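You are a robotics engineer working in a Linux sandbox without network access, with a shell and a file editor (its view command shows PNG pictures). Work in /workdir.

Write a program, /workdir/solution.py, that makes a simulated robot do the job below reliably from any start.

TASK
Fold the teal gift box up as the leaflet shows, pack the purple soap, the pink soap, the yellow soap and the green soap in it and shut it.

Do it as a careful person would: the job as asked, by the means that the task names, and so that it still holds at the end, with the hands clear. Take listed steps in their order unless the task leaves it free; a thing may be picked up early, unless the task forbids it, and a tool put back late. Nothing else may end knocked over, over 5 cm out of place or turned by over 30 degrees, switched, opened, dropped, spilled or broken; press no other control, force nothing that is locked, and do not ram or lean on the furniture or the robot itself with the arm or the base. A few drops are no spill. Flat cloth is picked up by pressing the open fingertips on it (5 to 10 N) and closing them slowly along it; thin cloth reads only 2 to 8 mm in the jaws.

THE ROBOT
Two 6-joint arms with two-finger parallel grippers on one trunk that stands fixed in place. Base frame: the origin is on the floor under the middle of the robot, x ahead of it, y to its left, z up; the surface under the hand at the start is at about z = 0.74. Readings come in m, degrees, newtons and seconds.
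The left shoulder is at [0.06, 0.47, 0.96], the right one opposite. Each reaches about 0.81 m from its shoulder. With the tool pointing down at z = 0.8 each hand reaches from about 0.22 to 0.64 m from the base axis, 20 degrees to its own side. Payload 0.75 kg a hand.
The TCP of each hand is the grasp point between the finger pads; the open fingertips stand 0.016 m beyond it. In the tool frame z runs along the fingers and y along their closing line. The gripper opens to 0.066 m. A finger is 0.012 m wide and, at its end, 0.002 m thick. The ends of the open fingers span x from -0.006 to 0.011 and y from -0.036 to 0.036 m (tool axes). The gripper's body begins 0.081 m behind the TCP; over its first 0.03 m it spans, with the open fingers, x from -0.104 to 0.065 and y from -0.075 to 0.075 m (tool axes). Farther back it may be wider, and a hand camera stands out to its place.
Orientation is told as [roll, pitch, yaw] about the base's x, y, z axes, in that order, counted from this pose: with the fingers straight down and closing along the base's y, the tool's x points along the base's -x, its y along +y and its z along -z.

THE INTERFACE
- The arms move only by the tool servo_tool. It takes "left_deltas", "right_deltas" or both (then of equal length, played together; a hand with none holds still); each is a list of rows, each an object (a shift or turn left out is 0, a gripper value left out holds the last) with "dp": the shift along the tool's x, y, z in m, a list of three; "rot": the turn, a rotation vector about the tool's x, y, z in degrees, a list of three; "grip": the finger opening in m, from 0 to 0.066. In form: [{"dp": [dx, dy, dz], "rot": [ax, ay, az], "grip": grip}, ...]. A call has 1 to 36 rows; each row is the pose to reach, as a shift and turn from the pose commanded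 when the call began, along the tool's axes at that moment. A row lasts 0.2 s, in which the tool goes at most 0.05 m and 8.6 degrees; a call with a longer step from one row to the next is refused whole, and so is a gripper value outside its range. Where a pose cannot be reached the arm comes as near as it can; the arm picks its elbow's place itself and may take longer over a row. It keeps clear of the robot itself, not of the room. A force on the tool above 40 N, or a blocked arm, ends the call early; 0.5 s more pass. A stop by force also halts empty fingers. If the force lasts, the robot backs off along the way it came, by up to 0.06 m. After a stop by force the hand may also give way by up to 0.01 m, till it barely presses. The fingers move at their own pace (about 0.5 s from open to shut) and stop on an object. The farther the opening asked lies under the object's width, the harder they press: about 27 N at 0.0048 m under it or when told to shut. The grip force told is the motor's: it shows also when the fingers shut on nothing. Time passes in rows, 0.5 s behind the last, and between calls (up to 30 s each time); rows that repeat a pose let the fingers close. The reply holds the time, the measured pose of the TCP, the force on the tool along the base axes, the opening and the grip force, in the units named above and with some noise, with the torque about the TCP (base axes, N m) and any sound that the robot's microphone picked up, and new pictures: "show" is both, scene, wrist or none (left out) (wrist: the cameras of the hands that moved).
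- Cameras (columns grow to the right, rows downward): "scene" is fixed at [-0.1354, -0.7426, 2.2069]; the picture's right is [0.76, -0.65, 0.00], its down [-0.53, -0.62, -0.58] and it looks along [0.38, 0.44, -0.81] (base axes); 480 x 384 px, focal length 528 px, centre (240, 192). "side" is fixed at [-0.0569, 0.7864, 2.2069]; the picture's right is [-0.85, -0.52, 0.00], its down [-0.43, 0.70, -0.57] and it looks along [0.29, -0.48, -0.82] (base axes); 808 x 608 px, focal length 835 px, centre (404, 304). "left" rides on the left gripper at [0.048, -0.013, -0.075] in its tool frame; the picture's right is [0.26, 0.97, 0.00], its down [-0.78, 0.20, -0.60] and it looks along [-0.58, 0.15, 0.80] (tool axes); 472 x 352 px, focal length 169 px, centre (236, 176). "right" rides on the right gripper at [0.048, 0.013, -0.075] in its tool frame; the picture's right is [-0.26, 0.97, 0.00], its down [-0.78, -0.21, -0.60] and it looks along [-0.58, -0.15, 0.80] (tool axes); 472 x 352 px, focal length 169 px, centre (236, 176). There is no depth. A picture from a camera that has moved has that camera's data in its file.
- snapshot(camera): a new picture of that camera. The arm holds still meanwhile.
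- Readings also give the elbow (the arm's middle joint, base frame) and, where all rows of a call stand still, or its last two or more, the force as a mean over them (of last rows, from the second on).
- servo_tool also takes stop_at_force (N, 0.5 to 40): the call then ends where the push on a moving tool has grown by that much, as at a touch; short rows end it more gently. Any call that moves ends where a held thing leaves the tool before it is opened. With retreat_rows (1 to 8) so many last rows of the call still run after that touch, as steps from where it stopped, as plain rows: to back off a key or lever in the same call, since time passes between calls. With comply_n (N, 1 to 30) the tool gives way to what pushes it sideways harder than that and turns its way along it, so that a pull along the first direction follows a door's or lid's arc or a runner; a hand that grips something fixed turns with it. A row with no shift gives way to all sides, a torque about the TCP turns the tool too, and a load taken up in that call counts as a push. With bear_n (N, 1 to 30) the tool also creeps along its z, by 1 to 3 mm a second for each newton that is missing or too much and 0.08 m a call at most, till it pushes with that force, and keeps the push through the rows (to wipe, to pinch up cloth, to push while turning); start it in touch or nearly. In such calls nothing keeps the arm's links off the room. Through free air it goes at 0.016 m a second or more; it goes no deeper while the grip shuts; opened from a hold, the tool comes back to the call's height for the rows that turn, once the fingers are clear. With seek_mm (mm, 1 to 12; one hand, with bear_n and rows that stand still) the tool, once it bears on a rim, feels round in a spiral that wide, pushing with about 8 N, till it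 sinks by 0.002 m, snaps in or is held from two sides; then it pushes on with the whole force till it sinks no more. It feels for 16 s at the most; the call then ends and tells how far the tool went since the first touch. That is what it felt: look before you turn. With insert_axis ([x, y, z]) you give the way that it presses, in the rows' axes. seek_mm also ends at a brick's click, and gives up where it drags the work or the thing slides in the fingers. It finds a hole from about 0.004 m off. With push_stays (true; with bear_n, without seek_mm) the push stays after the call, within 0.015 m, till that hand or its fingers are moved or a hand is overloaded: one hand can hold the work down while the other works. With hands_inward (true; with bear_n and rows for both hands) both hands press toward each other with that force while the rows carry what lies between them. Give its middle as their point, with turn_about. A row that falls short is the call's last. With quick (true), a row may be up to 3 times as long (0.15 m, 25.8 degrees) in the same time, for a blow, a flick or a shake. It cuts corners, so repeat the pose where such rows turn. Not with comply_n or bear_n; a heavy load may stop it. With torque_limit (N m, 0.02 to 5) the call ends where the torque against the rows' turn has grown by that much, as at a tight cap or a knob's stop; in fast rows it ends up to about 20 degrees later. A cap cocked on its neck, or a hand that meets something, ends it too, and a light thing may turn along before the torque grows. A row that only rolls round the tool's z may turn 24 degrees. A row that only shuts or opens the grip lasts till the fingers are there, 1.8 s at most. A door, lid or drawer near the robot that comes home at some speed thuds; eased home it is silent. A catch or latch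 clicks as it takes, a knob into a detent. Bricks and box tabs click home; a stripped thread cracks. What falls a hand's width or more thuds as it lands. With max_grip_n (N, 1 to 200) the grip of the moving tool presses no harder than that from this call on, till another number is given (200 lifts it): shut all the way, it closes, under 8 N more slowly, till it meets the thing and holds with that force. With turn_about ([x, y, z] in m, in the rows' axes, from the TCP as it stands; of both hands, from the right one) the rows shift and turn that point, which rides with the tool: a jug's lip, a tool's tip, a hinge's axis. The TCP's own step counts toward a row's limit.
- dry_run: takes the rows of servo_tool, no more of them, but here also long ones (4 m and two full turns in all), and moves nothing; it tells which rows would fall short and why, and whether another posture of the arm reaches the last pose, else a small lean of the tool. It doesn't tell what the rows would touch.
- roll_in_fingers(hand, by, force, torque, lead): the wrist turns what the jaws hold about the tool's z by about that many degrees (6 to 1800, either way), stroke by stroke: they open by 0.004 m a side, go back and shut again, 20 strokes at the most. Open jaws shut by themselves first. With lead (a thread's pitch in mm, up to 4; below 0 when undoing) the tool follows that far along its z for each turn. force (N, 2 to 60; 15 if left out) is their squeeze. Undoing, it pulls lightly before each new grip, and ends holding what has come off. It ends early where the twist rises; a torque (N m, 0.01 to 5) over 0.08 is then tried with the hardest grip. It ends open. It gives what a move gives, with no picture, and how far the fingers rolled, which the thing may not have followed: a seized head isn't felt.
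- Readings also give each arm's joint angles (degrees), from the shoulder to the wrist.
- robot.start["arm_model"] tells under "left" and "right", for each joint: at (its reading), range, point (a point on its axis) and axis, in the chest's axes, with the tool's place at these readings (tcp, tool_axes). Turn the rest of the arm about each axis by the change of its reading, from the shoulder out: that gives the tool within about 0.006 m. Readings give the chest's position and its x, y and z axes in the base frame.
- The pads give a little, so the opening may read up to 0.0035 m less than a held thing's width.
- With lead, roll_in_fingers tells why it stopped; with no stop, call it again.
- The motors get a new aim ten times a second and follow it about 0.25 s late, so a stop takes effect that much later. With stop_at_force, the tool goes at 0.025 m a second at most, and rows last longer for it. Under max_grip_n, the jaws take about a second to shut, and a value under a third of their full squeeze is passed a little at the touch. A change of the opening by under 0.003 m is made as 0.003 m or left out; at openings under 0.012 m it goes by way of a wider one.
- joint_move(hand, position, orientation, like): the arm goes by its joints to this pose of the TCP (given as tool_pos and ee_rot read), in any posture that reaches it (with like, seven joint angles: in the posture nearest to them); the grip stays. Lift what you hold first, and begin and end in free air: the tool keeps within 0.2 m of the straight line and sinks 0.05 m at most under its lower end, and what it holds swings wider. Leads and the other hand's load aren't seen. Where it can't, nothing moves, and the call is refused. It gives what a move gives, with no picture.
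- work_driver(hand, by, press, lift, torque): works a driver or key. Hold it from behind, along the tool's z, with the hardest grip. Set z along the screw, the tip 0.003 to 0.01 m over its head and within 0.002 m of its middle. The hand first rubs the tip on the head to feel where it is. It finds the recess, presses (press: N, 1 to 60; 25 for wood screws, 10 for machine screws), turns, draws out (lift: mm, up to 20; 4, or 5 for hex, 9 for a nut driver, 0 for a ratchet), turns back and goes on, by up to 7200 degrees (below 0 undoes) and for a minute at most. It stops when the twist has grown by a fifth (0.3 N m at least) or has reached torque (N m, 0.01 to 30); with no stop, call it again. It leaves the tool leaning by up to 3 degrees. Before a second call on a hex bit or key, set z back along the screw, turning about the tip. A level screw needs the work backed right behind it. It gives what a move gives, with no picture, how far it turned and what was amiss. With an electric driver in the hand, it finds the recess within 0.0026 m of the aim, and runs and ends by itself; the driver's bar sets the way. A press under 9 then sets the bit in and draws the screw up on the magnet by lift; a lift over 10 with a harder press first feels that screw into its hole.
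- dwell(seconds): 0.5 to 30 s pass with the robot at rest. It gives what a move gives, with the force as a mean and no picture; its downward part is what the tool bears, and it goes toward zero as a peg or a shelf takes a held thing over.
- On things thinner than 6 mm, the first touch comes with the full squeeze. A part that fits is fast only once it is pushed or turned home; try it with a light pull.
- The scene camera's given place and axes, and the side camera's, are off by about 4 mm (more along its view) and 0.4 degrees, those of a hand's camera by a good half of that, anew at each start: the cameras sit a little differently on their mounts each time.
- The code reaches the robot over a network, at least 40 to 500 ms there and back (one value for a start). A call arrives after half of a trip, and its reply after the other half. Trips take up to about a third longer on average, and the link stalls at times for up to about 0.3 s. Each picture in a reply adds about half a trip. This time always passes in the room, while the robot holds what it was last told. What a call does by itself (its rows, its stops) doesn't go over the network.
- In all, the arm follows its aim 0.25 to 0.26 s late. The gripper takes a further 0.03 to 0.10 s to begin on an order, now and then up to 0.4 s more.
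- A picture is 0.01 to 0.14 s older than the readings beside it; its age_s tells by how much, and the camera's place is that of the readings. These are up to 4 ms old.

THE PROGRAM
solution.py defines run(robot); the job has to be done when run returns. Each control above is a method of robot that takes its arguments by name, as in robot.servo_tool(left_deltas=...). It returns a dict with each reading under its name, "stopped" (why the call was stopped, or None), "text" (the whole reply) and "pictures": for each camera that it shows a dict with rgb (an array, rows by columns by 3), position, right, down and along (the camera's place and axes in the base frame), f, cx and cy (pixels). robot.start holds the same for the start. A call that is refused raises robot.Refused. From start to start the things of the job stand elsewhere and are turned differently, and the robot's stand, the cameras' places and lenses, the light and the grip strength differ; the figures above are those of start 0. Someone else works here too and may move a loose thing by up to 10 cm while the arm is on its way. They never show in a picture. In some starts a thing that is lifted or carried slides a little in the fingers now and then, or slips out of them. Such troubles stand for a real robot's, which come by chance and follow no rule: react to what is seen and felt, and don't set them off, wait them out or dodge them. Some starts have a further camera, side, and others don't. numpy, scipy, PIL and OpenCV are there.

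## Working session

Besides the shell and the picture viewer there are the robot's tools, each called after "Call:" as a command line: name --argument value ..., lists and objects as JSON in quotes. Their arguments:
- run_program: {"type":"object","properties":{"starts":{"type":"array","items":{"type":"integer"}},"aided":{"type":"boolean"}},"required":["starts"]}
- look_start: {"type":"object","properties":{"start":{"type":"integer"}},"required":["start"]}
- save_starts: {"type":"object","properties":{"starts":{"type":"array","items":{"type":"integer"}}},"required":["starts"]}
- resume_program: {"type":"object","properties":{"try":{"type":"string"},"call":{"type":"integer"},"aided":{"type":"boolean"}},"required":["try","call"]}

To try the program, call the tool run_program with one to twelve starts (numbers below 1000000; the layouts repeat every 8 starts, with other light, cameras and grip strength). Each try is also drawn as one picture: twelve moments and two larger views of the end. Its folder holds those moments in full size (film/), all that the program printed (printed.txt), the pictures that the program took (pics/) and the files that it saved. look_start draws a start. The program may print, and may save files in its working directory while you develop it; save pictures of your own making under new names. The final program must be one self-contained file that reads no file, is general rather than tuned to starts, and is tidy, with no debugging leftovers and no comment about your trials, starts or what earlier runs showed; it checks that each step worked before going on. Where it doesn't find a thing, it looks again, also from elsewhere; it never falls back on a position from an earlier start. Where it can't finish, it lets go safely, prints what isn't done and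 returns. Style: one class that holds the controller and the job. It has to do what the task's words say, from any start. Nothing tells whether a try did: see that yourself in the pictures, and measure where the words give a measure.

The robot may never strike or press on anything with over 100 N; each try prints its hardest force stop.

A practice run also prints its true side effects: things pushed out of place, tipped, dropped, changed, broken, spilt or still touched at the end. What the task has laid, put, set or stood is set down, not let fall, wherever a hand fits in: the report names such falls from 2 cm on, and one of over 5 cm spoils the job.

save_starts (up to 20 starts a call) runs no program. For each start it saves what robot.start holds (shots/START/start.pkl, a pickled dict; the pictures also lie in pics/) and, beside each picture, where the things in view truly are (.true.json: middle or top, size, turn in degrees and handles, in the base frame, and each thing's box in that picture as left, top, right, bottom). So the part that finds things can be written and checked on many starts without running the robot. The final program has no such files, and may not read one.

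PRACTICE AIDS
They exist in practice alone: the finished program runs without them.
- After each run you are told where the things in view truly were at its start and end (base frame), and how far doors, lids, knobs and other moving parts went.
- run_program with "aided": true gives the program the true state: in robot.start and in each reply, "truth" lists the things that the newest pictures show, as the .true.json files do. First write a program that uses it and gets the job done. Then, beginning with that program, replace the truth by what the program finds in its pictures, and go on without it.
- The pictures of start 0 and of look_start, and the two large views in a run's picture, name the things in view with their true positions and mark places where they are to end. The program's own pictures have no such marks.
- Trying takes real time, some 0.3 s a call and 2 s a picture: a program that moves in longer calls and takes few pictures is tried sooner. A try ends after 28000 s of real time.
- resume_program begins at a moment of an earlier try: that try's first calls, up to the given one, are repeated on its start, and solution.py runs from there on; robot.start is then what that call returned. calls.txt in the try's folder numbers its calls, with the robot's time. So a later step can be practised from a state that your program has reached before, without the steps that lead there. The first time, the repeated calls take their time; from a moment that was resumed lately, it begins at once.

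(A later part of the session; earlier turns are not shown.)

```bash
cd /workdir; cat dev/p4_fold.py
```

```text
    # ---- folding the tray ----

    def hold_down(self, hand, spot, force=10.0, yaw=-90, lean=25, height=None, frame=None):
        """Pin the card to the table with the fingertips."""
        def at(z, push=0):
            return self.pose(hand, (*spot, z), yaw, lean, grip=0.05, push=(0, 0, -push), frame=frame)
        self.travel({hand: at(0.02)}, height)
        self.follow({hand: [at(0.004), at(0.004, force)]})

    def shift_box(self, x, short=0.006, over=0.006):
        """Take the box between the outer fingers of both hands and slide it, square to the robot,
        to that distance from the table's edge, unless it is there within these margins."""
        def at(hand, z, squeeze=0.0, down=0.0, touch=True, frame=None):
            side = np.radians(self.folds[hand + " side"])
            y = 0.1129 + (max(0.04 * np.cos(side) - 0.01 * np.sin(side), 0) if touch else 0.04 * np.cos(side) + 0.008)
            if self.folds[hand + " side"] > 10:
                z, down = z + 0.005, 0.0
            return self.pose(hand, (along, y, z), 0, 10, 90, 0.05, 1, (0, -squeeze, -down), frame)
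        along = 0.03 if self.folds["left side"] < 45 else 0.0
        target = np.array([self.edge + x, 0, self.box[2], 0])
        aim = target.copy()
        for attempt in range(5):
            error = self.box - target
            if -short < error[0] < over and abs(error[1]) < 0.025 and abs(error[3]) < 3:
                return
            aim -= np.clip(error, -0.008, 0.008) * [attempt > 0, 0, 0, 0]
            self.approach(lambda: {hand: at(hand, 0.02, touch=False) for hand in HANDS})
            self.both(lambda hand: [at(hand, 0.001, touch=False), at(hand, 0, 0, 1.5, touch=False),
                                    at(hand, 0, 0, 1), at(hand, 0, 3, 1)], step=0.008)
            self.both(lambda hand: [at(hand, 0, 3, 1, frame=frame) for frame in np.linspace(self.box, aim, 4)],
                      step=0.015, hold=2)
            self.box = aim.copy()
            self.both(lambda hand: [at(hand, 0), at(hand, 0.005, touch=False), at(hand, 0.05, touch=False)])
            self.inspect()
        raise Trouble("the box does not slide to its place")

    def scoop(self, hand, x, y, z, toward=90, push=(0, 0, 0), frame=None):
        """The goal that puts the lower finger of the open, leaning hand there, pad up."""
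        return self.pose(hand, (x, y, z), toward - 90, 45, toward, OPEN, 1, push, frame)

    def edge_scoop(self, hand, x, y, z, eased=0.0, ahead=0.0):
        """A scoop that fits between the table's edge and the robot's body; fully eased it is a plain one."""
        return self.pose(hand, (x, y, z), -15 + 12 * eased, 35 + 10 * eased, 60 + 27 * eased, OPEN, 1, (ahead, 0, 0))

    def flap_arc(self, hand, x, crease, radii, angles, force=0.0, frame=None):
        """Goals that lead the lower fingertip round a crease along x, behind the flap."""
        goals = []
        for radius, angle in np.broadcast(radii, angles):
            sin, cos = np.sin(np.radians(angle)), np.cos(np.radians(angle))
            push = force * np.array([0, -sin, cos])
            goals.append(self.scoop(hand, x, crease + radius * cos + 0.003 * sin,
                                    max(0.004, CARD / 2 + radius * sin - 0.003 * cos), 90, push, frame))
        return goals

    def start_side(self, hand):
        """Bend a side up a little by its front ear, which hangs over the table's edge."""
        def at(y, z):
            return self.edge_scoop(hand, x, y, z)
        self.shift_box(0.043, 0.005, 0.006)
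        x = self.edge - 0.028 - self.box[0]
        self.approach(lambda: {hand: at(0.167, 0.01)})
        self.hold_down(OTHER[hand], (-0.005, 0.0))
        self.follow({hand: [at(0.165, -0.008), at(0.143, -0.008), at(0.137, 0.008), at(0.131, 0.022)]}, step=0.005)
        self.wait(2)
        self.report("side started")
        self.follow({hand: [at(0.14, 0.005), at(0.17, 0.005)]}, step=0.01)

    def fold_side(self, hand):
        """Get under a started side and bend it far over, from where it springs back nearly upright."""
        def arc(angles, force=0.0):
            return self.flap_arc(hand, 0, 0.1114, 0.03, angles, force)
        self.shift_box(0.05, 0.012, 0.1)
        self.approach(lambda: {hand: self.scoop(hand, 0, 0.167, 0.015)})
        self.hold_down(OTHER[hand], (0, 0))
        self.follow({hand: [self.scoop(hand, 0, 0.163, 0.004)] + arc(range(10, 101, 10), 2.5)}, step=0.01)
        self.steer({hand: arc((112, 122, 128, 130), 2.5)}, 2, step=0.01)
        self.wait(10)
        self.report("side over")
        self.follow({hand: arc(range(120, 49, -10)) + [self.scoop(hand, 0, 0.155, 0.03)]}, step=0.01)

    def fold_ears(self, ears):
        """Take one hand's front ear and the other's back ear by their faces and swing them in."""
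        def at(hand, angle, side=85, grip=None):
            end = -1 if "front" in ears[hand] else 1
            name = ears[hand].replace(hand, "left")
            rotation, shift = panel_poses({"left side": side, name: angle})[name]
            tip = rotation @ [end * 0.0937, 0.1284, CARD / 2] + shift
            lean = np.interp(angle, [50, 90, 130, 145], [0, 18, 18, 12])
            return self.pose(hand, tip, (end - 1) * 90 - end * angle, lean, 90 + end * (90 - angle), grip)
        self.shift_box(0.086, 0.012, 0.03)
        start = {hand: max(self.folds[ears[hand]], 0) for hand in HANDS}
        self.approach(lambda: {hand: at(hand, start[hand], 72, 0.042) for hand in HANDS})
        self.both(lambda hand: [at(hand, start[hand], 80, 0.02)])
        self.grasp(HANDS, 200, 0.0008, 0.005)
        self.both(lambda hand: [at(hand, angle) for angle in np.linspace(start[hand] + 10, 145, 14)], step=0.01)
        self.wait(8)
        self.report("ear over")
        self.check_grip(HANDS, 0.0008, 0.005)
        self.both(lambda hand: [at(hand, angle, 80) for angle in range(135, 84, -10)], step=0.01)
        self.release(HANDS, 0.016)

    def raise_front(self, hand):
        """Lift the front wall, which hangs over the table's edge, from its side."""
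        def at(angle, y):
            sin, cos = np.sin(np.radians(angle)), np.cos(np.radians(angle))
            return self.edge_scoop(hand, -0.0592 - radius * cos - 0.009 * sin, y, 0.053 * sin - 0.009 * cos,
                                   min(angle / 90, 1), 1.5 * sin ** 3)
        self.shift_box(0.086)
        radius = self.box[0] - 0.0592 - (self.edge - 0.031)
        self.approach(lambda: {hand: self.edge_scoop(hand, -0.0592 - radius, 0.13, 0.01)})
        self.hold_down(OTHER[hand], (0.025, 0.0), 15, yaw=90, lean=30)
        self.follow({hand: [at(0, 0.128), at(0, 0.1), at(10, 0.094)]}, step=0.005, hold=0)
        self.follow({hand: [at(angle, 0.094) for angle in range(20, 101, 10)]}, step=0.01)
        self.wait(10)
        self.report("front up")
        self.follow({hand: [at(angle, 0.094) for angle in range(90, 29, -10)]
                     + [at(30, 0.135), self.edge_scoop(hand, -0.09, 0.16, 0.03)]}, step=0.01)

    def roll_front(self, hand):
        """Roll the inner wall over with the far finger. The other hand holds its side: upright, the side
        stops the front wall; leaning out, it props the ridge with its ear, so that the inner crease bends."""
        def side(y, z, out, grip, push=0):
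            return self.pose(other, (0.025, y, z), 0, *polar(10, out), grip, push=(0, 0, -push))

        def at(x, z, grip, back, ahead=0.0, down=0.0):
            return self.pose(hand, (x, 0.053, z), -90, *polar(-back, 18), grip, 1, (ahead, 0, -down))
        other = OTHER[hand]
        curled = self.folds["top"] + self.folds["inner"] > 45
        entry = BEHIND_CURL if curled else BEHIND_WALL
        self.shift_box(0.143, 0.015, 0.02)
        self.approach(lambda: {other: side(0.116, 0.008, 0, 0.042)}, 0.08)
        self.follow({other: [side(0.112, 0.007, 1.5, 0.012)]})
        self.grasp([other], 200, 0.0008, 0.005)
        self.follow({other: [side(0.112, 0.005, 1.5, 0, 12)]})
        self.folds[other + " side"] = 88
        self.travel({hand: at(*entry[0])}, 0.09)
        self.follow({hand: [at(*goal) for goal in entry[1:]]}, step=0.004, swing=3)
        for tight in (0.004 * curled, 0.004):
            for out, x, z, grip, *rest in ROLL:
                self.follow({hand: [at(x - tight, z, grip - 2 * tight, *rest)],
                             other: [side(0.112, 0.005, out, 0, 12)]}, step=0.003, swing=3)
                self.report("roll")
            with suppress(Trouble):
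                self.grasp([hand], 200, 0.006, 0.012)
                break
        self.check_grip([hand], 0.006, 0.012)
        self.folds.update(front=90, top=58, inner=121)
        self.report("squeezed")

    def press_top(self, hand):
        """Bear on the ridge of the rolled wall with the shut fingers, a little under the arm's force limit."""
        def at(z, down=0.0):
            return self.pose(hand, (-0.0515, 0.07, z), 0, 27, 48, 0, push=(0, 0, -down))
        self.approach(lambda: {hand: at(0.058)}, 0.06)
        down = 10.0
        for _ in range(4):
            self.follow({hand: [at(0.042, down)]}, step=0.003, hold=3)
            self.report("press", down, self.reading[hand + "_contact_force"], self.tip(hand))
            missing = 34 - np.linalg.norm(self.reading[hand + "_contact_force"])
            if missing < 2.5:
                break
            down += min(0.7 * missing, 8)
        self.wait(4)
        self.report("pressed")

    def lock_front(self, hand):
        """Roll the front wall over the ears and press its tabs home, while
        the pinching hand drags the inner wall down."""
        other = OTHER[hand]
        self.roll_front(hand)
        self.follow({other: [self.eased(other)]})
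        self.release([other], 0.03)
        self.grasp([hand], 10, 0.006, 0.012)
        self.press_top(other)
        for down in (10, 15, 19):
            self.follow({hand: [(*self.goal[hand][:3], -down * Z)]}, hold=8)
            self.report("dragged")
        self.wait(3)
        self.release([hand], 0.02)
        self.report("released")
        self.folds.update(top=85, inner=95)
        self.press_top(hand)

    # ---- folding the lid ----

    def pinch(self, hand, grip=None, frame=None):
        """The goal that has the front wall between the fingers."""
        return self.pose(hand, (-0.056, 0.045, 0.014), -90, 18, grip=grip, frame=frame)

    def take_tray(self, hand, x, y, yaw):
        """Grip the front wall and slide the box to that place."""
        self.approach(lambda: {hand: self.pinch(hand, 0.04)})
        self.grasp([hand], 200, 0.006, 0.014)
        start, self.box = self.box, np.array([x, y, self.box[2], yaw])
        self.follow({hand: [self.pinch(hand, frame=frame) for frame in np.linspace(start, self.box, 7)]}, step=0.012)
        self.check_grip([hand], 0.006, 0.014)

    def move_tray(self, x, y, yaw):
        """Slide the tray to that place, unless it stands there."""
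        for _ in range(4):
            if self.stands_at([x, y, 0, yaw]):
                return
            self.take_tray("left", x, y, yaw)
            self.release(["left"], 0.035)
            self.inspect()
        raise Trouble("the box does not slide to its place")

    def get_under(self, hand, outside, inside):
        """Tip the tray with the other hand, which holds it, and slide a finger under the lid.
        Two functions give the finger's goals."""
        other = OTHER[hand]
        self.approach(lambda: {hand: outside()}, 0.07)
        axes, origin = self.box_frame()
        position, rotation = self.goal[other][:2]
        pivot, tip = origin - 0.0607 * axes[:, 0], turn(axes[:, 1], -10)
        self.follow({other: [(pivot + tip @ (position - pivot), tip @ rotation, None, np.zeros(3))]}, swing=3)
        self.report("tipped")
        self.follow({hand: [inside()]}, step=0.012)
        self.follow({other: [(position, rotation, None, -3 * Z)]}, swing=3)
        self.release([other], 0.035)

    def sideways(self):
        """The frame, square to the robot, of the box that stands with its lid to the right."""
        return self.box + [0, 0, 0, 90]

    def fold_flap(self, hand, name, angle):
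        """Bend a flap of the lid over to that angle, from which it springs back."""
        def frame():
            return self.sideways() if name == "tuck" else self.box

        def arc(angles, force=0.0):
            radii = np.interp(angles, [60, 110], [0.028, 0.023])
            return self.flap_arc(hand, along, crease, radii, angles, force, frame())

        def beyond(distance, z):
            return self.scoop(hand, along, crease + distance, z, frame=frame())
        other = OTHER[hand]
        if name == "tuck":
            self.take_tray(other, self.edge + 0.135, 0.085, -90)
            along, crease, spot, extra = -0.04, 0.2087, (0.04, -0.145), 3
        else:
            self.take_tray(other, self.edge + 0.1, SIGN[other] * 0.05, 0)
            along, crease, spot, extra = 0.162, 0.107, (0.14, 0.0), 1
        self.get_under(hand, lambda: beyond(0.05, 0.006), lambda: beyond(0.018, 0.005))
        self.hold_down(other, spot, 15, height=0.09, frame=frame())
        self.report("held")
        self.follow({hand: arc(np.linspace(30, angle - 30, 9), 2.5)}, step=0.01)
        self.steer({hand: arc(angle - np.array([25, 12, 4, 0]), 2.5)}, extra, step=0.01)
        self.wait(10)
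        self.report("flap over")
        self.follow({hand: arc(angle * np.linspace(1, 0.5, 7)) + [beyond(0.025, 0.05)]}, step=0.01)

    def raise_back(self):
        """Lift the lid by its end till the back wall stands against the ears."""
        def at(y, z):
            return self.scoop("right", -0.035, y, z, frame=self.sideways())

        def arc(angles):
            return self.flap_arc("right", -0.035, 0.0592, 0.128, angles, 0.8, self.sideways())
        self.take_tray("left", self.edge + 0.135, 0.085, -90)
        self.get_under("right", lambda: at(0.242, 0.006), lambda: at(0.187, 0.006))
        self.hold_down("left", (0.04, 0.012), 12, yaw=90, frame=self.sideways())
        self.follow({"right": arc(range(10, 101, 10))}, step=0.012)
        self.wait(10)
        self.report("back up")
        self.folds["back"] = 45
        self.follow({"right": arc(range(90, 39, -10)) + [at(0.21, 0.1)]}, step=0.012)

    def shut_lid(self):
        """The right hand brings the lid down. The left one straddles the front wall, and its inner
        finger keeps the tuck steep till the tuck's edge is down behind the wall."""
        def on_lid(back, lid, away=0.0):
            lid = 53 if bent else lid
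            reach = np.interp(lid, [8, 25, 40, 53], [0.095, 0.075, 0.062, 0.052])
            lean = np.interp(lid, [8, 25, 40, 53], [50, 48, 45, 47])
            rotation, shift = panel_poses({"back": back, "lid": lid})["lid"]
            x, _, z = rotation @ [0.1003 + reach, 0, -0.003] + shift
            force = rotation[:, 2] * 0.1 / reach * (away == 0)
            return self.pose("right", (0, x + away, z), 0, lean, 90, OPEN, -1, (0, force[0], force[2]), self.sideways())
< truncated lines 281-311 >
...      guide((38, 0.028, 19, 5), (38, 0.021, 19, 7))
        if self.tip("right", -1)[2] > 0.064:
            raise Trouble("the lid does not come down")
        self.report("guide", self.width("left"), self.tip("left", -1), self.tip("right", -1))
        # The left jaws may have clamped the wall: they open a little before they leave.
        for y, z, ahead in (*np.linspace((0.068, 0.0175, 1.2), (0.079, 0.0445, 0), 5), (0.133, 0.059, 0)):
            self.follow({"left": [on_front(y, z, 38, 0.027, ahead)], "right": [on_back(19, 0, 5)]}, step=0.008)
            self.report("w")
        self.report("left out")
        self.follow({"right": [on_back(16, 0, 5), on_back(12, 0, 7)]}, step=0.008)
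        self.wait(3)
        self.report("pressed")

    def press_lid(self):
        """Press down a lid that stands ajar with its tuck inside."""
        def at(z, down=0.0):
            return self.pose("left", (0, 0, z), 0, 15, 90, 0, push=(0, 0, -down), frame=self.sideways())
        self.approach(lambda: {"left": at(0.07)})
        self.follow({"left": [at(0.052), at(0.041, 7)]}, step=0.004)
        self.wait(3)
        self.report("pressed")

    def settled_lid(self):
        """The angle of back wall and lid together, once the card has had time to spring back."""
        self.attempt(self.rise_to, self.over_box)
        self.wait(15)
        self.inspect(SHUT, SPRUNG, {name: self.folds[name] for name in SHUT})
        return self.folds["back"] + self.folds["lid"]

    # ---- the soaps ----

    def in_box_frame(self, place):
        axes, origin = self.box_frame()
        return (axes.T @ (place[:3] - origin))[:2]

    def over_floor(self, x, y):
        """The place at the height of the tray's floor that has this x and y in the box frame."""
        axes, origin = self.box_frame()
        return np.r_[origin + axes @ [x, y, CARD], self.box[3]]

    def in_tray(self, place, margin=0.0):
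        return np.all(np.abs(self.in_box_frame(place)) - margin < [0.06, 0.117])

    def by_wall(self, place):
        """Whether a soap at a place in the tray leaves a finger no room beside it."""
        return self.in_tray(place) and abs(self.in_box_frame(place)[1]) > 0.081

    def by_lid(self, place):
        """Whether a place outside the tray is so near it that a hand there would sweep its raised lid."""
        x, y = self.in_box_frame(place)
        near = abs(y) < np.interp(x, [0.02, 0.06], [0.155, 0.205])
        return near and self.folds["back"] > 20 and not self.in_tray(place)

    def in_the_way(self, name, margin=0.0):
        """Whether a soap reaches by more than the margin into the room that the folding needs."""
        x, y, _, yaw = self.soaps[name]
        return abs(y) - np.abs(turn(Z, yaw)[1]) @ SOAP / 2 < CLEAR - margin

    def drag_soap(self, hand, place):
        """Press on a soap and draw it toward the middle: it leaves a wall, and falls flat if it stood on its edge."""
        def at(y, z):
            return self.pose(hand, (0, y, z), 0, 5, 180, 0, frame=place)
        self.travel({hand: at(0, 0.046)}, 0.06)
        self.follow({hand: [at(0, 0.046)] * 14 + [at(-0.03, 0.046)]}, step=0.003, hold=2, bear_n=3)
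        self.report("dragged")
        self.set_adrift(hand)
        self.resync(hand)
        self.follow({hand: [self.raised(self.goal[hand], 0.07)]}, hold=2, free=True)

    def take_soap(self, name):
        """Look at a soap from close by and grip it. Gives the hand, and a function that
        makes its goal with the soap that high over some frame."""
        def at(frame, height, grip=None, back=0.0):
            return self.pose(hand, (-back, 0, 0.007 + height), 0, lean, 180, grip, frame=frame)
        hand = "left" if self.soaps[name][1] > 0 else "right"
        for _ in range(3):
            last = self.soaps[name]
            for lean, skew in GRASPS:
                soap = last + [0, 0, 0, skew]
                if all(self.reaches(hand, at(soap + [0.01, 0, 0, 0], height)) for height in (0, 0.07)):
                    break
            self.travel({hand: at(soap, 0.06, OPEN, (lean - 15) / 1000)}, 0.07, hold=2)
            if not self.find_soap(name, [self.shot(hand)]):
                raise Trouble("the %s soap is not where it was" % name)
            if self.by_lid(self.soaps[name]):
                raise Trouble("the %s soap lies too near the lid" % name)
            if self.by_wall(self.soaps[name]):
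                x, y = self.in_box_frame(self.soaps[name])
                self.drag_soap(hand, self.over_floor(x, SIGN[hand] * min(abs(y) - 0.004, 0.099)))
                raise Trouble("the %s soap lay against the wall" % name)
            moved = (self.soaps[name] - last + 90) % 180 - 90
            if np.all(np.abs(moved) < [0.02, 0.02, 1, 15]):
                break
        soap, inside = soap + moved, self.in_tray(self.soaps[name])
        opening = 0.048 if inside else OPEN if skew else 0.06
        self.follow({hand: [at(soap, 0.03, opening), at(soap, CARD * inside)]}, step=0.01, hold=2)
        self.grasp([hand], 15, 0.012, 0.045)
        self.carrier = hand
        return hand, at

    def lift_soap(self, hand):
        """Lift the held soap as little as clears the other soaps or, at the tray, its wall; gives the height."""
        height = 0.05 if self.in_tray(self.true_pose(hand)[0], 0.03) else 0.025
        self.follow({hand: [self.raised(self.goal[hand], 0.007 + height)]}, step=0.015)
        return height

    def set_down(self, hand, goal):
        self.check_grip([hand], 0.012, 0.045)
        self.follow({hand: [goal]}, step=0.006, hold=2)
        self.carrier = None
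        self.release([hand], self.width(hand) + 0.007)
        self.follow({hand: [self.eased(hand), self.raised(self.goal[hand], 0.07)]})

    def lay_aside(self, name, hand, at):
        """Take the held soap to the nearest free place beside the room that the folding needs."""
        def rank(place):
            taken = (self.by_lid(place) or np.linalg.norm(rims - place[:2], axis=1).min() < 0.06
                     or np.linalg.norm(others - place[:2], axis=1).min() < 0.085)
            return taken, np.linalg.norm(place[:2] - here)
        here, rims = self.true_pose(hand)[0][:2], self.rim_points()[:, :2]
        others = np.array([place[:2] for other, place in self.soaps.items() if other != name])
        place = min((np.array([x, SIGN[hand] * y, self.box[2], 0]) for x in self.edge + np.arange(0.07, 0.33, 0.02)
                     for y in CLEAR + np.arange(0.04, 0.2, 0.02)), key=rank)
        self.follow({hand: [at(place, self.lift_soap(hand))]}, step=0.015)
        on_edge = self.width(hand) < FLAT
        self.set_down(hand, at(place, -0.001))
        if on_edge:
            self.drag_soap(hand, place)

    def park_soap(self, name):
        """Move a soap out of the way; if the lid is too near it, the tray is first slid aside."""
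        if self.by_lid(self.soaps[name]):
            y = self.soaps[name][1]
            self.move_tray(self.edge + 0.105, np.clip(y - np.copysign(0.235, y), -0.12, 0.12), 0)
        self.lay_aside(name, *self.take_soap(name))

    def clear_table(self):
        """Find the soaps and move those that lie in the way."""
        for _ in range(8):
            self.find_soaps(list(SOAP_HUES))
            names = [name for name in SOAP_HUES if self.in_the_way(name)]
            if not names:
                self.inspect()
                return
            self.attempt(self.park_soap, names[0])
        raise Trouble("the soaps cannot be moved out of the way")

    def carry_in(self, hand, at, slot):
        """Carry the held soap low to the tray's side, lift it over the wall and lay it in that slot."""
        by_box = partial(self.over_floor, 0.004)
        self.check_grip([hand], FLAT, 0.045)
        self.lift_soap(hand)
        if not self.in_tray(self.true_pose(hand)[0], 0.03):
            self.follow({hand: [at(by_box(SIGN[hand] * 0.21), 0.023)]}, step=0.015, hold=2)
            self.check_grip([hand], 0.012, 0.045)
            last = self.box
            self.look()
            if not self.stands_at(last):
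                raise Trouble("the box has moved")
            self.follow({hand: [at(by_box(SIGN[hand] * 0.16), height) for height in (0.023, 0.048)]}, step=0.015)
        self.follow({hand: [at(by_box(slot), 0.048)]}, step=0.015)
        self.set_down(hand, at(by_box(slot), -0.001))
        self.report("packed")

    def pack_soap(self, name, slot):
        """Take a soap to its slot or, where that goes wrong, back to a free place on the table."""
        hand, at = self.take_soap(name)
        try:
            self.carry_in(hand, at, slot)
        except Trouble:
            if self.carrier and self.width(hand) > 0.012:
                self.lay_aside(name, hand, at)
            raise

    def filled_slots(self, laid):
        """Find every soap, in the tray first if it was fetched; gives the one that was laid in each filled slot."""
        shots, filled = [self.shot(hand) for hand in HANDS], {}
        outside = [name for name in SOAP_HUES
                   if not (name in laid and self.find_soap(name, shots, True) and self.in_tray(self.soaps[name]))]
        if outside:
            self.find_soaps(outside)
            self.rise_to(self.over_box)
        for name in set(laid) - set(outside):
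            x, y = self.in_box_frame(self.soaps[name])
            slot = SLOTS[np.argmin(np.abs(y - SLOTS))]
            skew = (self.soaps[name][3] - self.box[3] + 90) % 180 - 90
            if np.all(np.abs([x - 0.004, y - slot, skew]) < laid[name] * np.array([0.018, 0.013, 25])):
                filled[slot] = name
        return filled

    def pack(self):
        """Lay the soaps in a row, from the tray's middle outward, till all are seen in their slots."""
        laid = {}  # for each soap that was fetched, how often running it was set down as planned
        for rounds_left in range(16, -1, -1):
            self.move_tray(self.edge + 0.105, 0, 0)
            filled = self.filled_slots(laid)
            self.report("filled", filled)
            name = next((name for name in SOAP_HUES if name not in filled.values()), None)
            if name is None or not rounds_left:
                break
            if not self.by_lid(self.soaps[name]):
                slot = max((slot for slot in SLOTS if slot not in filled), key=lambda y: y * self.soaps[name][1] > 0)
                laid[name] = laid.get(name, 0) + 1 if self.attempt(self.pack_soap, name, slot) else 0
                self.inspect()
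            if not laid.get(name) and self.by_lid(self.soaps[name]):
                self.attempt(self.park_soap, name)
                self.inspect()
        for name, place in self.soaps.items():
            if not self.in_tray(place):
                raise Trouble("the %s soap is not in the box" % name)

    # ---- the job ----

    def attempt(self, step, *arguments):
        """Try a step, and back off if it goes wrong; tells whether it ran through."""
        try:
            step(*arguments)
            return True
        except Trouble as trouble:
            print("%s: %s" % (step.__name__.replace("_", " "), trouble))
            self.back_off()
            return False

    def fold(self, creases, step, *arguments):
        """Repeat a step till it is seen to have worked. For each crease that it moves,
        creases holds the angle to expect and the least that will do."""
        def short():
            return [name for name, (_, least) in creases.items() if self.folds[name] < least]
        wanted = {name: angle for name, (angle, _) in creases.items()}
        for _ in range(4):
            before = {name: self.folds[name] for name in wanted}
            halfway = {name: (before[name] + wanted[name]) / 2 for name in wanted}
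            guesses = (wanted, before, halfway) if self.attempt(step, *arguments) else (before, halfway, wanted)
            shots = self.inspect(*guesses)
            self.report_second(shots, guesses, short())
            if short():
                self.attempt(self.look_closer, shots, guesses)
            if any(self.find_soap(name, shots) and self.in_the_way(name, 0.02) for name in SOAP_HUES):
                self.attempt(self.clear_table)
            if not short():
                return
        raise Trouble("the %s does not stay folded" % short()[0])

    def prepare(self):
        if not any(self.attempt(self.survey) for _ in range(3)):
            raise Trouble("the flat box is not found")
        self.clear_table()

    def fold_sides(self):
        for hand in HANDS:
            self.fold({hand + " side": (20, 12), hand + " front ear": (6, ANY)}, self.start_side, hand)
        for hand in HANDS:
            self.fold({hand + " side": (76, 64)}, self.fold_side, hand)

    def fold_all_ears(self):
        for ears in (("left front ear", "right back ear"), ("left back ear", "right front ear")):
            self.fold(dict.fromkeys(ears, (85, 60)), self.fold_ears, dict(zip(HANDS, ears)))

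    def fold_front(self):
        self.fold({"front": (40, 26)}, self.raise_front, "left")

    def lock(self):
        creases = {"front": (90, 78), **dict.fromkeys(("top", "inner", "left side", "right side"), (90, ANY))}
        self.fold(creases, self.lock_front, "left")
        self.folds.update(dict.fromkeys(creases, 90))

    def fold_flaps(self):
        for hand in HANDS:
            self.fold({hand + " wing": (98, 90)}, self.fold_flap, hand, hand + " wing", 161)
        self.fold({"tuck": (66, 42)}, self.fold_flap, "right", "tuck", 124)

    def fold_back(self):
        self.fold({"back": (45, 30)}, self.raise_back)

    def shut(self):
        for _ in range(5):
            self.attempt(self.shut_lid)
            angle = self.settled_lid()
            if 145 < angle <= 175:
                self.attempt(self.press_lid)
                angle = self.settled_lid()
            if angle > 170:
                return
        raise Trouble("the lid does not stay shut")

    def stages(self):
        return (("find the box and the soaps", self.prepare), ("fold the sides up", self.fold_sides),
                ("fold the ears in", self.fold_all_ears), ("fold the front wall up", self.fold_front),
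                ("roll the inner wall over", self.lock), ("fold the lid's flaps", self.fold_flaps),
                ("fold the back wall up", self.fold_back), ("pack the soaps", self.pack), ("shut the lid", self.shut))

    def work(self):
        stages = self.stages()
        for number, (_, stage) in enumerate(stages):
            try:
                stage()
            except Trouble as trouble:
                print("Giving up: %s. Not done: %s." % (trouble, ", ".join(name for name, _ in stages[number:])))
                self.back_off()
                self.attempt(self.rise_to, self.over_box)
                return
        print("The box is folded, packed and shut.")
```

```bash
cd /workdir; cat dev/p1_arm.py
```

```text
class BoxPacker:
    def __init__(self, robot):
        self.robot = robot
        self.reading = robot.start
        self.fixed = tuple(camera for camera in robot.start["pictures"] if camera not in HANDS)  # the fixed cameras
        self.chain = {hand: self.load_chain(robot.start["arm_model"][hand]) for hand in HANDS}
        self.offset = {hand: np.zeros(6) for hand in HANDS}  # true minus read joint angles
        self.calibrated = dict(self.offset)  # the offsets as the survey found them
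        self.mount = {hand: np.zeros(6) for hand in HANDS}  # hand camera's error on its mount
        self.gain = {}  # each camera's white balance
        self.grip = {hand: robot.start[hand + "_gripper_width"] for hand in HANDS}
        self.aim, self.command, self.heading, self.goal = {}, {}, {}, {}
        self.adrift = set()  # the hands whose commanded pose is known only roughly
        self.lag_data = {hand: [] for hand in HANDS}
        self.lag = {hand: self.fit_lag(hand) for hand in HANDS}
        for hand in HANDS:
            self.command[hand] = self.read_pose(hand)
            self.resync(hand)
        self.box = np.array([0, 0, 0.74, 0.0])  # x, y, z of the floor panel's middle, and its yaw
        self.folds = dict.fromkeys(PANELS, 0.0)  # the creases' angles
        self.edge = None  # x of the table's front edge
        self.soaps = {}  # x, y, z, yaw where each was last seen
        self.carrier = None  # the hand that holds a soap

    # ---- arm kinematics ----

    def load_chain(self, model):
        used = [0, 1, 3, 4, 5, 6]
        chest = np.array(self.reading["chest position"])
        axis = np.array(model["axis"])[used]
        return {"at": np.array(model["at"])[used], "range": np.array(model["range"])[used],
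                "point": np.array(model["point"])[used] + chest,
                "axis": axis / np.linalg.norm(axis, axis=1)[:, None],
                "tcp": np.array(model["tcp"]) + chest,
                "tool": Rotation.from_matrix(np.array(model["tool_axes"]).T).as_matrix()}

    def links(self, hand, joints):
        """TCP, tool axes, and a point and the axis of each joint."""
        chain = self.chain[hand]
        turns = from_vector(chain["axis"] * np.radians(joints - chain["at"])[:, None])
        rotation, shift, points, axes = np.eye(3), np.zeros(3), [], []
        for point, axis, local in zip(chain["point"], chain["axis"], turns):
            points.append(rotation @ point + shift)
            axes.append(rotation @ axis)
            shift = rotation @ (point - local @ point) + shift
            rotation = rotation @ local
        return rotation @ chain["tcp"] + shift, rotation @ chain["tool"], np.array(points), np.array(axes)

    def solve_joints(self, hand, position, rotation, seed):
        """Joint angles near the seed for a TCP pose, and whether the arm can take them."""
        joints = np.array(seed, float)
        for _ in range(60):
            at, tool, points, axes = self.links(hand, joints)
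            error = np.r_[position - at, to_vector(rotation @ tool.T)]
            if np.abs(error).max() < 1e-5:
                break
            jacobian = np.vstack([np.cross(axes, at - points).T, axes.T])
            step = np.degrees(np.linalg.solve(jacobian.T @ jacobian + 1e-6 * np.eye(6), jacobian.T @ error))
            joints += step * min(1.0, 15.0 / np.abs(step).max())
        low, high = self.chain[hand]["range"].T
        inside = np.all(joints > low + 3) and np.all(joints < high - 3) and joints[2] > 20
        return joints, bool(inside and np.abs(error).max() < 1e-3)

    def read_pose(self, hand):
        rotation = Rotation.from_euler("xyz", self.reading[hand + "_ee_rot"], degrees=True).as_matrix()
        return np.array(self.reading[hand + "_tool_pos"]), rotation @ DOWN

    def read_joints(self, hand):
        coarse = np.array(self.reading[hand + "_joint angles"])[[0, 1, 3, 4, 5, 6]]
        return self.solve_joints(hand, *self.read_pose(hand), coarse)[0]

    def true_pose(self, hand, joints=None):
        joints = self.read_joints(hand) if joints is None else joints
        return self.links(hand, joints + self.offset[hand])[:2]

    # ---- soft joints: sag and friction are learned and fed forward ----

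    def lag_terms(self, hand, joints, heading):
        """Per joint: its gravity load, the way it last moved, and a constant."""
        at, tool, points, axes = self.links(hand, joints)
        masses = [(1, 0.8, 0.3 * points[1] + 0.7 * points[2]), (2, 0.32, 0.4 * points[2] + 0.6 * points[3]),
                  (3, 0.41, 0.3 * points[3] + 0.7 * points[4]), (4, 0.12, 0.5 * (points[4] + points[5])),
                  (5, 0.75, at + tool @ [-0.012, 0, -0.105])]
        load = np.zeros(6)
        for last, mass, centre in masses:
            arm = np.cross(centre - points[:last + 1], -9.81 * mass * Z)
            load[:last + 1] += (arm * axes[:last + 1]).sum(1)
        return np.stack([load, -heading, np.ones(6)], 1)

    def fit_lag(self, hand):
        prior = np.array([[0, 0.1, 0], [0.14, 0.75, 0], [0.11, 0.4, 0], [0, 0.15, 0], [0, 0.15, 0], [0, 0.15, 0]])
        spread = np.array([[0.01, 0.1, 0.2], [0.05, 0.3, 0.5], [0.05, 0.2, 0.3],
                           [0.2, 0.1, 0.2], [0.2, 0.1, 0.2], [0.01, 0.1, 0.2]])
        fitted = []
        for j in range(6):
            rows = [terms[j] / 0.15 for terms, _ in self.lag_data[hand][-25:]]
            values = [lag[j] / 0.15 for _, lag in self.lag_data[hand][-25:]]
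            rows += list(np.diag(1 / spread[j]))
            values += list(prior[j] / spread[j])
            fitted.append(np.linalg.lstsq(np.array(rows), np.array(values), rcond=None)[0])
        return np.array(fitted)

    def resync(self, hand):
        """Go on from the measured pose."""
        self.aim[hand], self.heading[hand] = self.read_joints(hand), np.zeros(6)
        self.rebase(hand)

    def set_adrift(self, hand):
        """Take the measured pose for the commanded one, which the robot has changed."""
        self.command[hand] = self.read_pose(hand)
        self.adrift.add(hand)

    def command_for(self, hand, joints, give=0.0):
        """The pose to command so that the joints come to these angles."""
        lag = (self.lag_terms(hand, joints, self.heading[hand]) * self.lag[hand]).sum(1)
        return self.links(hand, joints + give - lag)[:2]

    def call(self, control, **arguments):
        try:
            reply = getattr(self.robot, control)(**arguments)
        except self.robot.Refused as refusal:
            for hand in HANDS:
                self.resync(hand)
            raise Trouble("the robot refused a move: %s" % refusal) from refusal
        if control not in ("snapshot", "dry_run"):
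            self.reading = reply
        return reply

    def rows(self, hand, poses):
        origin, axes = self.command[hand]
        return [{"dp": (axes.T @ (position - origin)).tolist(),
                 "rot": np.degrees(to_vector(axes.T @ rotation)).tolist(),
                 "grip": float(np.clip(grip, 0, OPEN))} for position, rotation, grip in poses]

    def clear_of_body(self, hand, poses):
        """The poses, moved ahead as far as the arm needs to keep off the robot's body."""
        for _ in range(4):
            if min(position[0] for position, _, _ in poses) > NEAR_BODY:
                break
            text = self.call("dry_run", **{hand + "_deltas": self.rows(hand, poses)})["text"]
            short = re.search(r"robot's body; short by ([\d.]+) m", text)
            if not short:
                break
            poses = [(position + min(float(short.group(1)) + 0.001, 0.004) * X, *rest) for position, *rest in poses]
        return poses

    def play(self, tracks, hold=1, show="none", free=False, **options):
        """Run both hands' lists of (read joint angles, grip, the joints' give), one row each."""
        commands = {}
        for hand, track in tracks.items():
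            commands[hand] = []
            for joints, grip, give in track:
                self.heading[hand] = np.clip(self.heading[hand] + (joints - self.aim[hand]) / 0.08, -1, 1)
                self.aim[hand], self.grip[hand] = joints, grip
                commands[hand].append((*self.command_for(hand, joints, give), grip))
            commands[hand] += commands[hand][-1:] * hold
        count, first = len(next(iter(commands.values()))), 0
        while first < count:
            parts = {hand: self.clear_of_body(hand, poses[first:first + 36]) for hand, poses in commands.items()}
            rows = {hand + "_deltas": self.rows(hand, poses) for hand, poses in parts.items()}
            reply = self.call("servo_tool", show=show if first + 36 >= count else "none", **rows, **options)
            if not reply["stopped"] and "out of reach" not in reply["text"]:
                first += 36
                self.command.update({hand: poses[-1][:2] for hand, poses in parts.items()})
                continue
            for hand in HANDS if reply["stopped"] else list(commands):
                commands.setdefault(hand, [(*self.command[hand], self.grip[hand])] * count)
                self.set_adrift(hand)
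            if "left the tool" not in str(reply["stopped"]):
                for hand in commands:
                    self.resync(hand)
                raise Trouble("the arm was " + (reply["stopped"] or "led out of reach"))
            first = min(first + int(re.search(r"row (\d+)", reply["stopped"]).group(1)), count - 1)
        if free:
            for hand in tracks:
                self.learn_lag(hand)
        return reply

    def learn_lag(self, hand):
        """Learn from a hand at rest in free air how it trails its command; after a stop, where that command is."""
        joints = self.read_joints(hand)
        lag = joints - self.solve_joints(hand, *self.command[hand], joints)[0]
        if hand in self.adrift:
            self.command[hand] = self.command_for(hand, joints)
            self.adrift.remove(hand)
        elif np.abs(lag).max() < 4:
            self.lag_data[hand].append((self.lag_terms(hand, joints, self.heading[hand]), lag))
            self.lag[hand] = self.fit_lag(hand)

    def give(self, hand, joints, force):
        """By how much the joints give when the fingertips push with this force."""
        at, tool, points, axes = self.links(hand, joints)
        return np.cross(axes, at + tool @ TIP - points) @ force / STIFFNESS

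    def tilt_and_roll(self, hand, start, goal):
        """The turn between two goals as a tilt and a roll, taken the way round that the wrist allows."""
        change = start[1].T @ goal[1]
        axis = np.cross(Z, change[:, 2])
        tilt = axis * np.arccos(np.clip(change[2, 2], -1, 1)) / (np.linalg.norm(axis) + 1e-12)
        roll = to_vector(from_vector(-tilt) @ change)[2]
        if abs(roll) > 1:
            joints = self.solve_joints(hand, goal[0], start[1] @ from_vector(tilt), start[4])[0]
            sense = np.sign(self.links(hand, joints)[3][5] @ goal[1][:, 2])
            if abs(joints[5] + sense * np.degrees(roll)) > 180:
                roll -= np.sign(roll) * 2 * np.pi
        return tilt, roll * Z

    def follow(self, paths, step=0.025, swing=5.5, **options):
        """Lead the hands in step through lists of goals (true TCP position, rotation, grip, push)."""
        length = max(len(path) for path in paths.values())
        last = {hand: self.goal[hand] for hand in paths}
        tracks = {hand: [] for hand in paths}
        for index in range(length):
            goals = {hand: path[min(index, len(path) - 1)] for hand, path in paths.items()}
            tips = {hand: [goal[0] + goal[1] @ TIP for goal in (last[hand], goals[hand])] for hand in paths}
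            turns = {hand: self.tilt_and_roll(hand, last[hand], goals[hand]) for hand in paths}
            count = 1 + int(max(max(np.linalg.norm(tips[hand][1] - tips[hand][0]) / step,
                                    np.degrees(np.linalg.norm(sum(turns[hand]))) / swing,
                                    np.linalg.norm(goals[hand][3] - last[hand][3]) / 2.1) for hand in paths))
            for hand, (position, rotation, grip, push) in goals.items():
                _, from_rotation, from_grip, from_push, joints = last[hand]
                grip = from_grip if grip is None else grip
                for part in np.arange(1, count + 1) / count:
                    axes = from_rotation @ from_vector(turns[hand][0] * part) @ from_vector(turns[hand][1] * part)
                    tip = tips[hand][0] + (tips[hand][1] - tips[hand][0]) * part
                    joints, possible = self.solve_joints(hand, tip - axes @ TIP, axes, joints)
                    if not possible:
                        raise Trouble("the %s hand cannot reach %s" % (hand, np.round(position, 3)))
                    give = self.give(hand, joints, from_push + (push - from_push) * part)
                    tracks[hand].append((joints - self.offset[hand], from_grip + (grip - from_grip) * part, give))
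                last[hand] = (position, rotation, grip, push, joints)
        self.goal.update(last)
        return self.play(tracks, **options)

    def steer(self, paths, limit, **options):
        """Follow the paths goal by goal, and push up to limit harder where a soft waist joint gave way."""
        extra = {hand: np.zeros(3) for hand in paths}
        for goals in zip(*paths.values()):
            self.follow({hand: [(*goal[:3], goal[3] + extra[hand])] for hand, goal in zip(paths, goals)}, **options)
            for hand in paths:
                at, tool, points, axes = self.links(hand, self.aim[hand])
                lever = np.cross(axes[0], at + tool @ TIP - points[0])
                torque = (self.aim[hand] - self.read_joints(hand))[0] * STIFFNESS[0]
                force = extra[hand] + torque * lever / (lever @ lever)
                extra[hand] = force * min(1.0, limit / (np.linalg.norm(force) + 1e-9))
            self.report("steer")

    def rebase(self, hand):
        """Take the joints' present aim as the goal to go on from."""
        joints = self.aim[hand] + self.offset[hand]
        self.goal[hand] = (*self.links(hand, joints)[:2], self.grip[hand], np.zeros(3), joints)

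    # ---- poses in the box frame, given for the left hand and mirrored for the right ----

    def box_frame(self, frame=None):
        frame = self.box if frame is None else frame
        return turn(Z, frame[3]), frame[:3]

    def pose(self, hand, tip, yaw=-90.0, lean=0.0, toward=90.0, grip=None, finger=0, push=(0, 0, 0), frame=None):
        """The goal that puts the fingertips' middle (or finger +1 or -1) at tip. The tool
        is turned by yaw, then its wrist leans by lean toward that compass direction."""
        mirror = np.diag([1.0, SIGN[hand], 1.0])
        rotation = turn(turn(Z, toward) @ Y, lean) @ turn(Z, yaw) @ DOWN
        width = self.grip[hand] if grip is None else grip
        position = np.asarray(tip, float) - rotation @ (TIP + finger * width / 2 * Y)
        axes, origin = self.box_frame(frame)
        return origin + axes @ mirror @ position, axes @ mirror @ rotation @ mirror, grip, axes @ mirror @ push

    def tip(self, hand, finger=0):
        """Where the fingertips are now, in that hand's (mirrored) box frame."""
        position, rotation = self.true_pose(hand)
        width = self.reading[hand + "_gripper_width"]
        point = position + rotation @ (TIP + SIGN[hand] * finger * width / 2 * Y)
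        axes, origin = self.box_frame()
        return axes.T @ (point - origin) * [1, SIGN[hand], 1]

    def stands_at(self, place):
        return np.all(np.abs(self.box - place) < [0.02, 0.02, 1, 6])

    def rim_points(self):
        """Points round every panel of the box as it stands."""
        rotations, shifts = placed_panels(self.box, self.folds)
        return np.einsum("nij,nj->ni", rotations[RIMS[0]], RIMS[1]) + shifts[RIMS[0]]

    def headroom(self):
        """A height over the table that clears the box."""
        return max(self.rim_points()[:, 2].max() - self.box[2] + 0.028, 0.07)

    def raised(self, goal, height=None):
        """The goal without push, lifted till both open fingertips are that high over the table."""
        position, rotation, grip = goal[:3]
        lowest = (position + rotation @ TIP)[2] - abs(rotation[2, 1]) * OPEN / 2 - self.box[2]
        height = self.headroom() if height is None else height
        return position + max(height - lowest, 0) * Z, rotation, grip, np.zeros(3)

    def eased(self, hand):
        """The hand's present goal without its push."""
        return (*self.goal[hand][:3], np.zeros(3))

    def travel(self, goals, height=None, **options):
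        """Bring the hands to these goals by way of that height."""
        paths = {hand: [self.raised(self.goal[hand], height), self.raised(goal, height), goal]
                 for hand, goal in goals.items()}
        return self.follow(paths, free=True, **options)

    def both(self, goals, **options):
        """Lead both hands through the goals that a function gives for a hand."""
        return self.follow({hand: goals(hand) for hand in HANDS}, **options)

    def wait(self, seconds):
        self.call("dwell", seconds=seconds)

    def width(self, hand):
        return self.reading[hand + "_gripper_width"]

    def grasp(self, hands, force, least, most):
        """Shut the fingers with that force on something whose thickness lies between least and most."""
        shut = {hand: [(*self.goal[hand][:2], 0.0, self.goal[hand][3])] for hand in hands}
        self.follow(shut, hold=5, max_grip_n=force)
        self.check_grip(hands, least, most)

    def check_grip(self, hands, least, most):
        for hand in hands:
            if not least < self.width(hand) < most:
                raise Trouble("the %s hand holds %.1f mm" % (hand, 1000 * self.width(hand)))

    def release(self, hands, width):
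        self.follow({hand: [(*self.goal[hand][:2], width, np.zeros(3))] for hand in hands}, hold=2)

    def back_off(self):
        """Set down what is carried, ease off, open the fingers and draw both hands back the way that they point."""
        def draw(hand, shift, grip=None, **options):
            position, rotation = self.true_pose(hand)
            with suppress(Trouble):
                self.follow({hand: [(position + shift, rotation, grip, np.zeros(3))]}, step=0.01, **options)
        if self.carrier and self.width(self.carrier) > 0.012:
            draw(self.carrier, (0.008 - self.tip(self.carrier)[2]) * Z, stop_at_force=12)
        self.carrier = None
        for hand in HANDS:
            draw(hand, 0.0, min(self.width(hand) + 0.025, OPEN), hold=2)
        for hand in HANDS:
            draw(hand, -0.04 * self.goal[hand][1][:, 2])

    def reaches(self, hand, goal):
        return self.solve_joints(hand, goal[0], goal[1], self.goal[hand][4])[1]

    def table(self):
        """The robot's own frame, at the table's height."""
        return self.box * [0, 0, 1, 0]

    def over_box(self, hand):
        """The pose from which the hand's camera sees the whole box."""
        return self.pose(hand, (0.38, 0.165, 0.17), -90, 35, grip=OPEN, frame=self.table())

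    def over_middle(self, hand):
        """The pose from which the hand's camera looks straight down into the box."""
        return self.pose(hand, (0.38, 0.1, 0.15), 0, 0, grip=OPEN, frame=self.table())

    def over_side(self, hand):
        """The pose from which the hand's camera sees its side of the table."""
        return self.pose(hand, (0.42, 0.33, 0.19), -90, 15, grip=OPEN, frame=self.table())

    def rise_to(self, pose):
        """Lift the hands over everything and take them to that pose."""
        height = self.headroom() + 0.03
        self.both(lambda hand: [self.eased(hand), self.raised(self.goal[hand], height), pose(hand)], hold=2, free=True)
```

```bash
cd /workdir; cat /tmp/a.py; cat dev/stops.py; ls runs | tail -30
```

```text
import sys; a=sys.argv; sys.argv=['x']; __name__='lg'; exec(open('/workdir/dev/sec.py').read())
s=load(a[1]); h=a[2]
for l in s.log:
    if any(int(x.split('-')[0])<=l['n']<=int(x.split('-')[-1]) for x in a[3:]):
        r=l['r']
        if h+'_tool_pos' not in r: builtins.print(l['n'],r['text'][:200].replace('\n',' | ')); continue
        at(s,l['n']); q=s.read_joints(h); p,R=s.links(h,q+s.offset[h])[:2]; w=r[h+'_gripper_width']; tip=p+R@(TIP+SIGN[h]*w/2*Y); pa,Ra=s.links(h,l['aim'][h]+s.offset[h])[:2]
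        builtins.print(l['n'],'t%.1f'%r['t'],'tip',(tip*1000).round(),'aim',((pa+Ra@(TIP+SIGN[h]*w/2*Y))*1000).round(),'F',r[h+'_contact_force'],'M',r[h+'_moment'],q.round(),str(r['stopped'])[:30])
# stops.py run: where the arms were at each stop
import sys; a=sys.argv; sys.argv=['x']; __name__='lg'; exec(open('/workdir/dev/sec.py').read())
for f in sorted(glob.glob('/workdir/runs/%s*/log.pkl'%a[1])):
    s=load(f.split('/')[-2])
    for l in s.log:
        r=l['r']
        if r.get('stopped'):
            at(s,l['n']); h='left' if 'left hand' in r['stopped'] else 'right'
            print(f.split('/')[-2],l['n'],re.sub(r'the force on the tool passed its limit at|\(the read.*|stopped in','',r['stopped'])[:70],np.round(r[h+'_joint angles']).astype(int)[[0,1,3,4,5,6]],'tip',(s.tip(h)*1000).round().astype(int),'f1',(s.tip(h,1)*1000).round().astype(int),'box',s.box.round(3)[[0,1,3]])
089_start35
089_start36
089_start37
089_start38
090_start34
090_start37
091_start37
092_start34
093_start34
094_start34
095_start34
096_start39
096_start40
096_start41
096_start42
096_start43
096_start44
096_start45
096_start46
097_start39
097_start42
097_start44
102_start1002
102_start1008
102_start1036
102_start1059
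102_start1060
102_start1073
102_start39
102_start42
```

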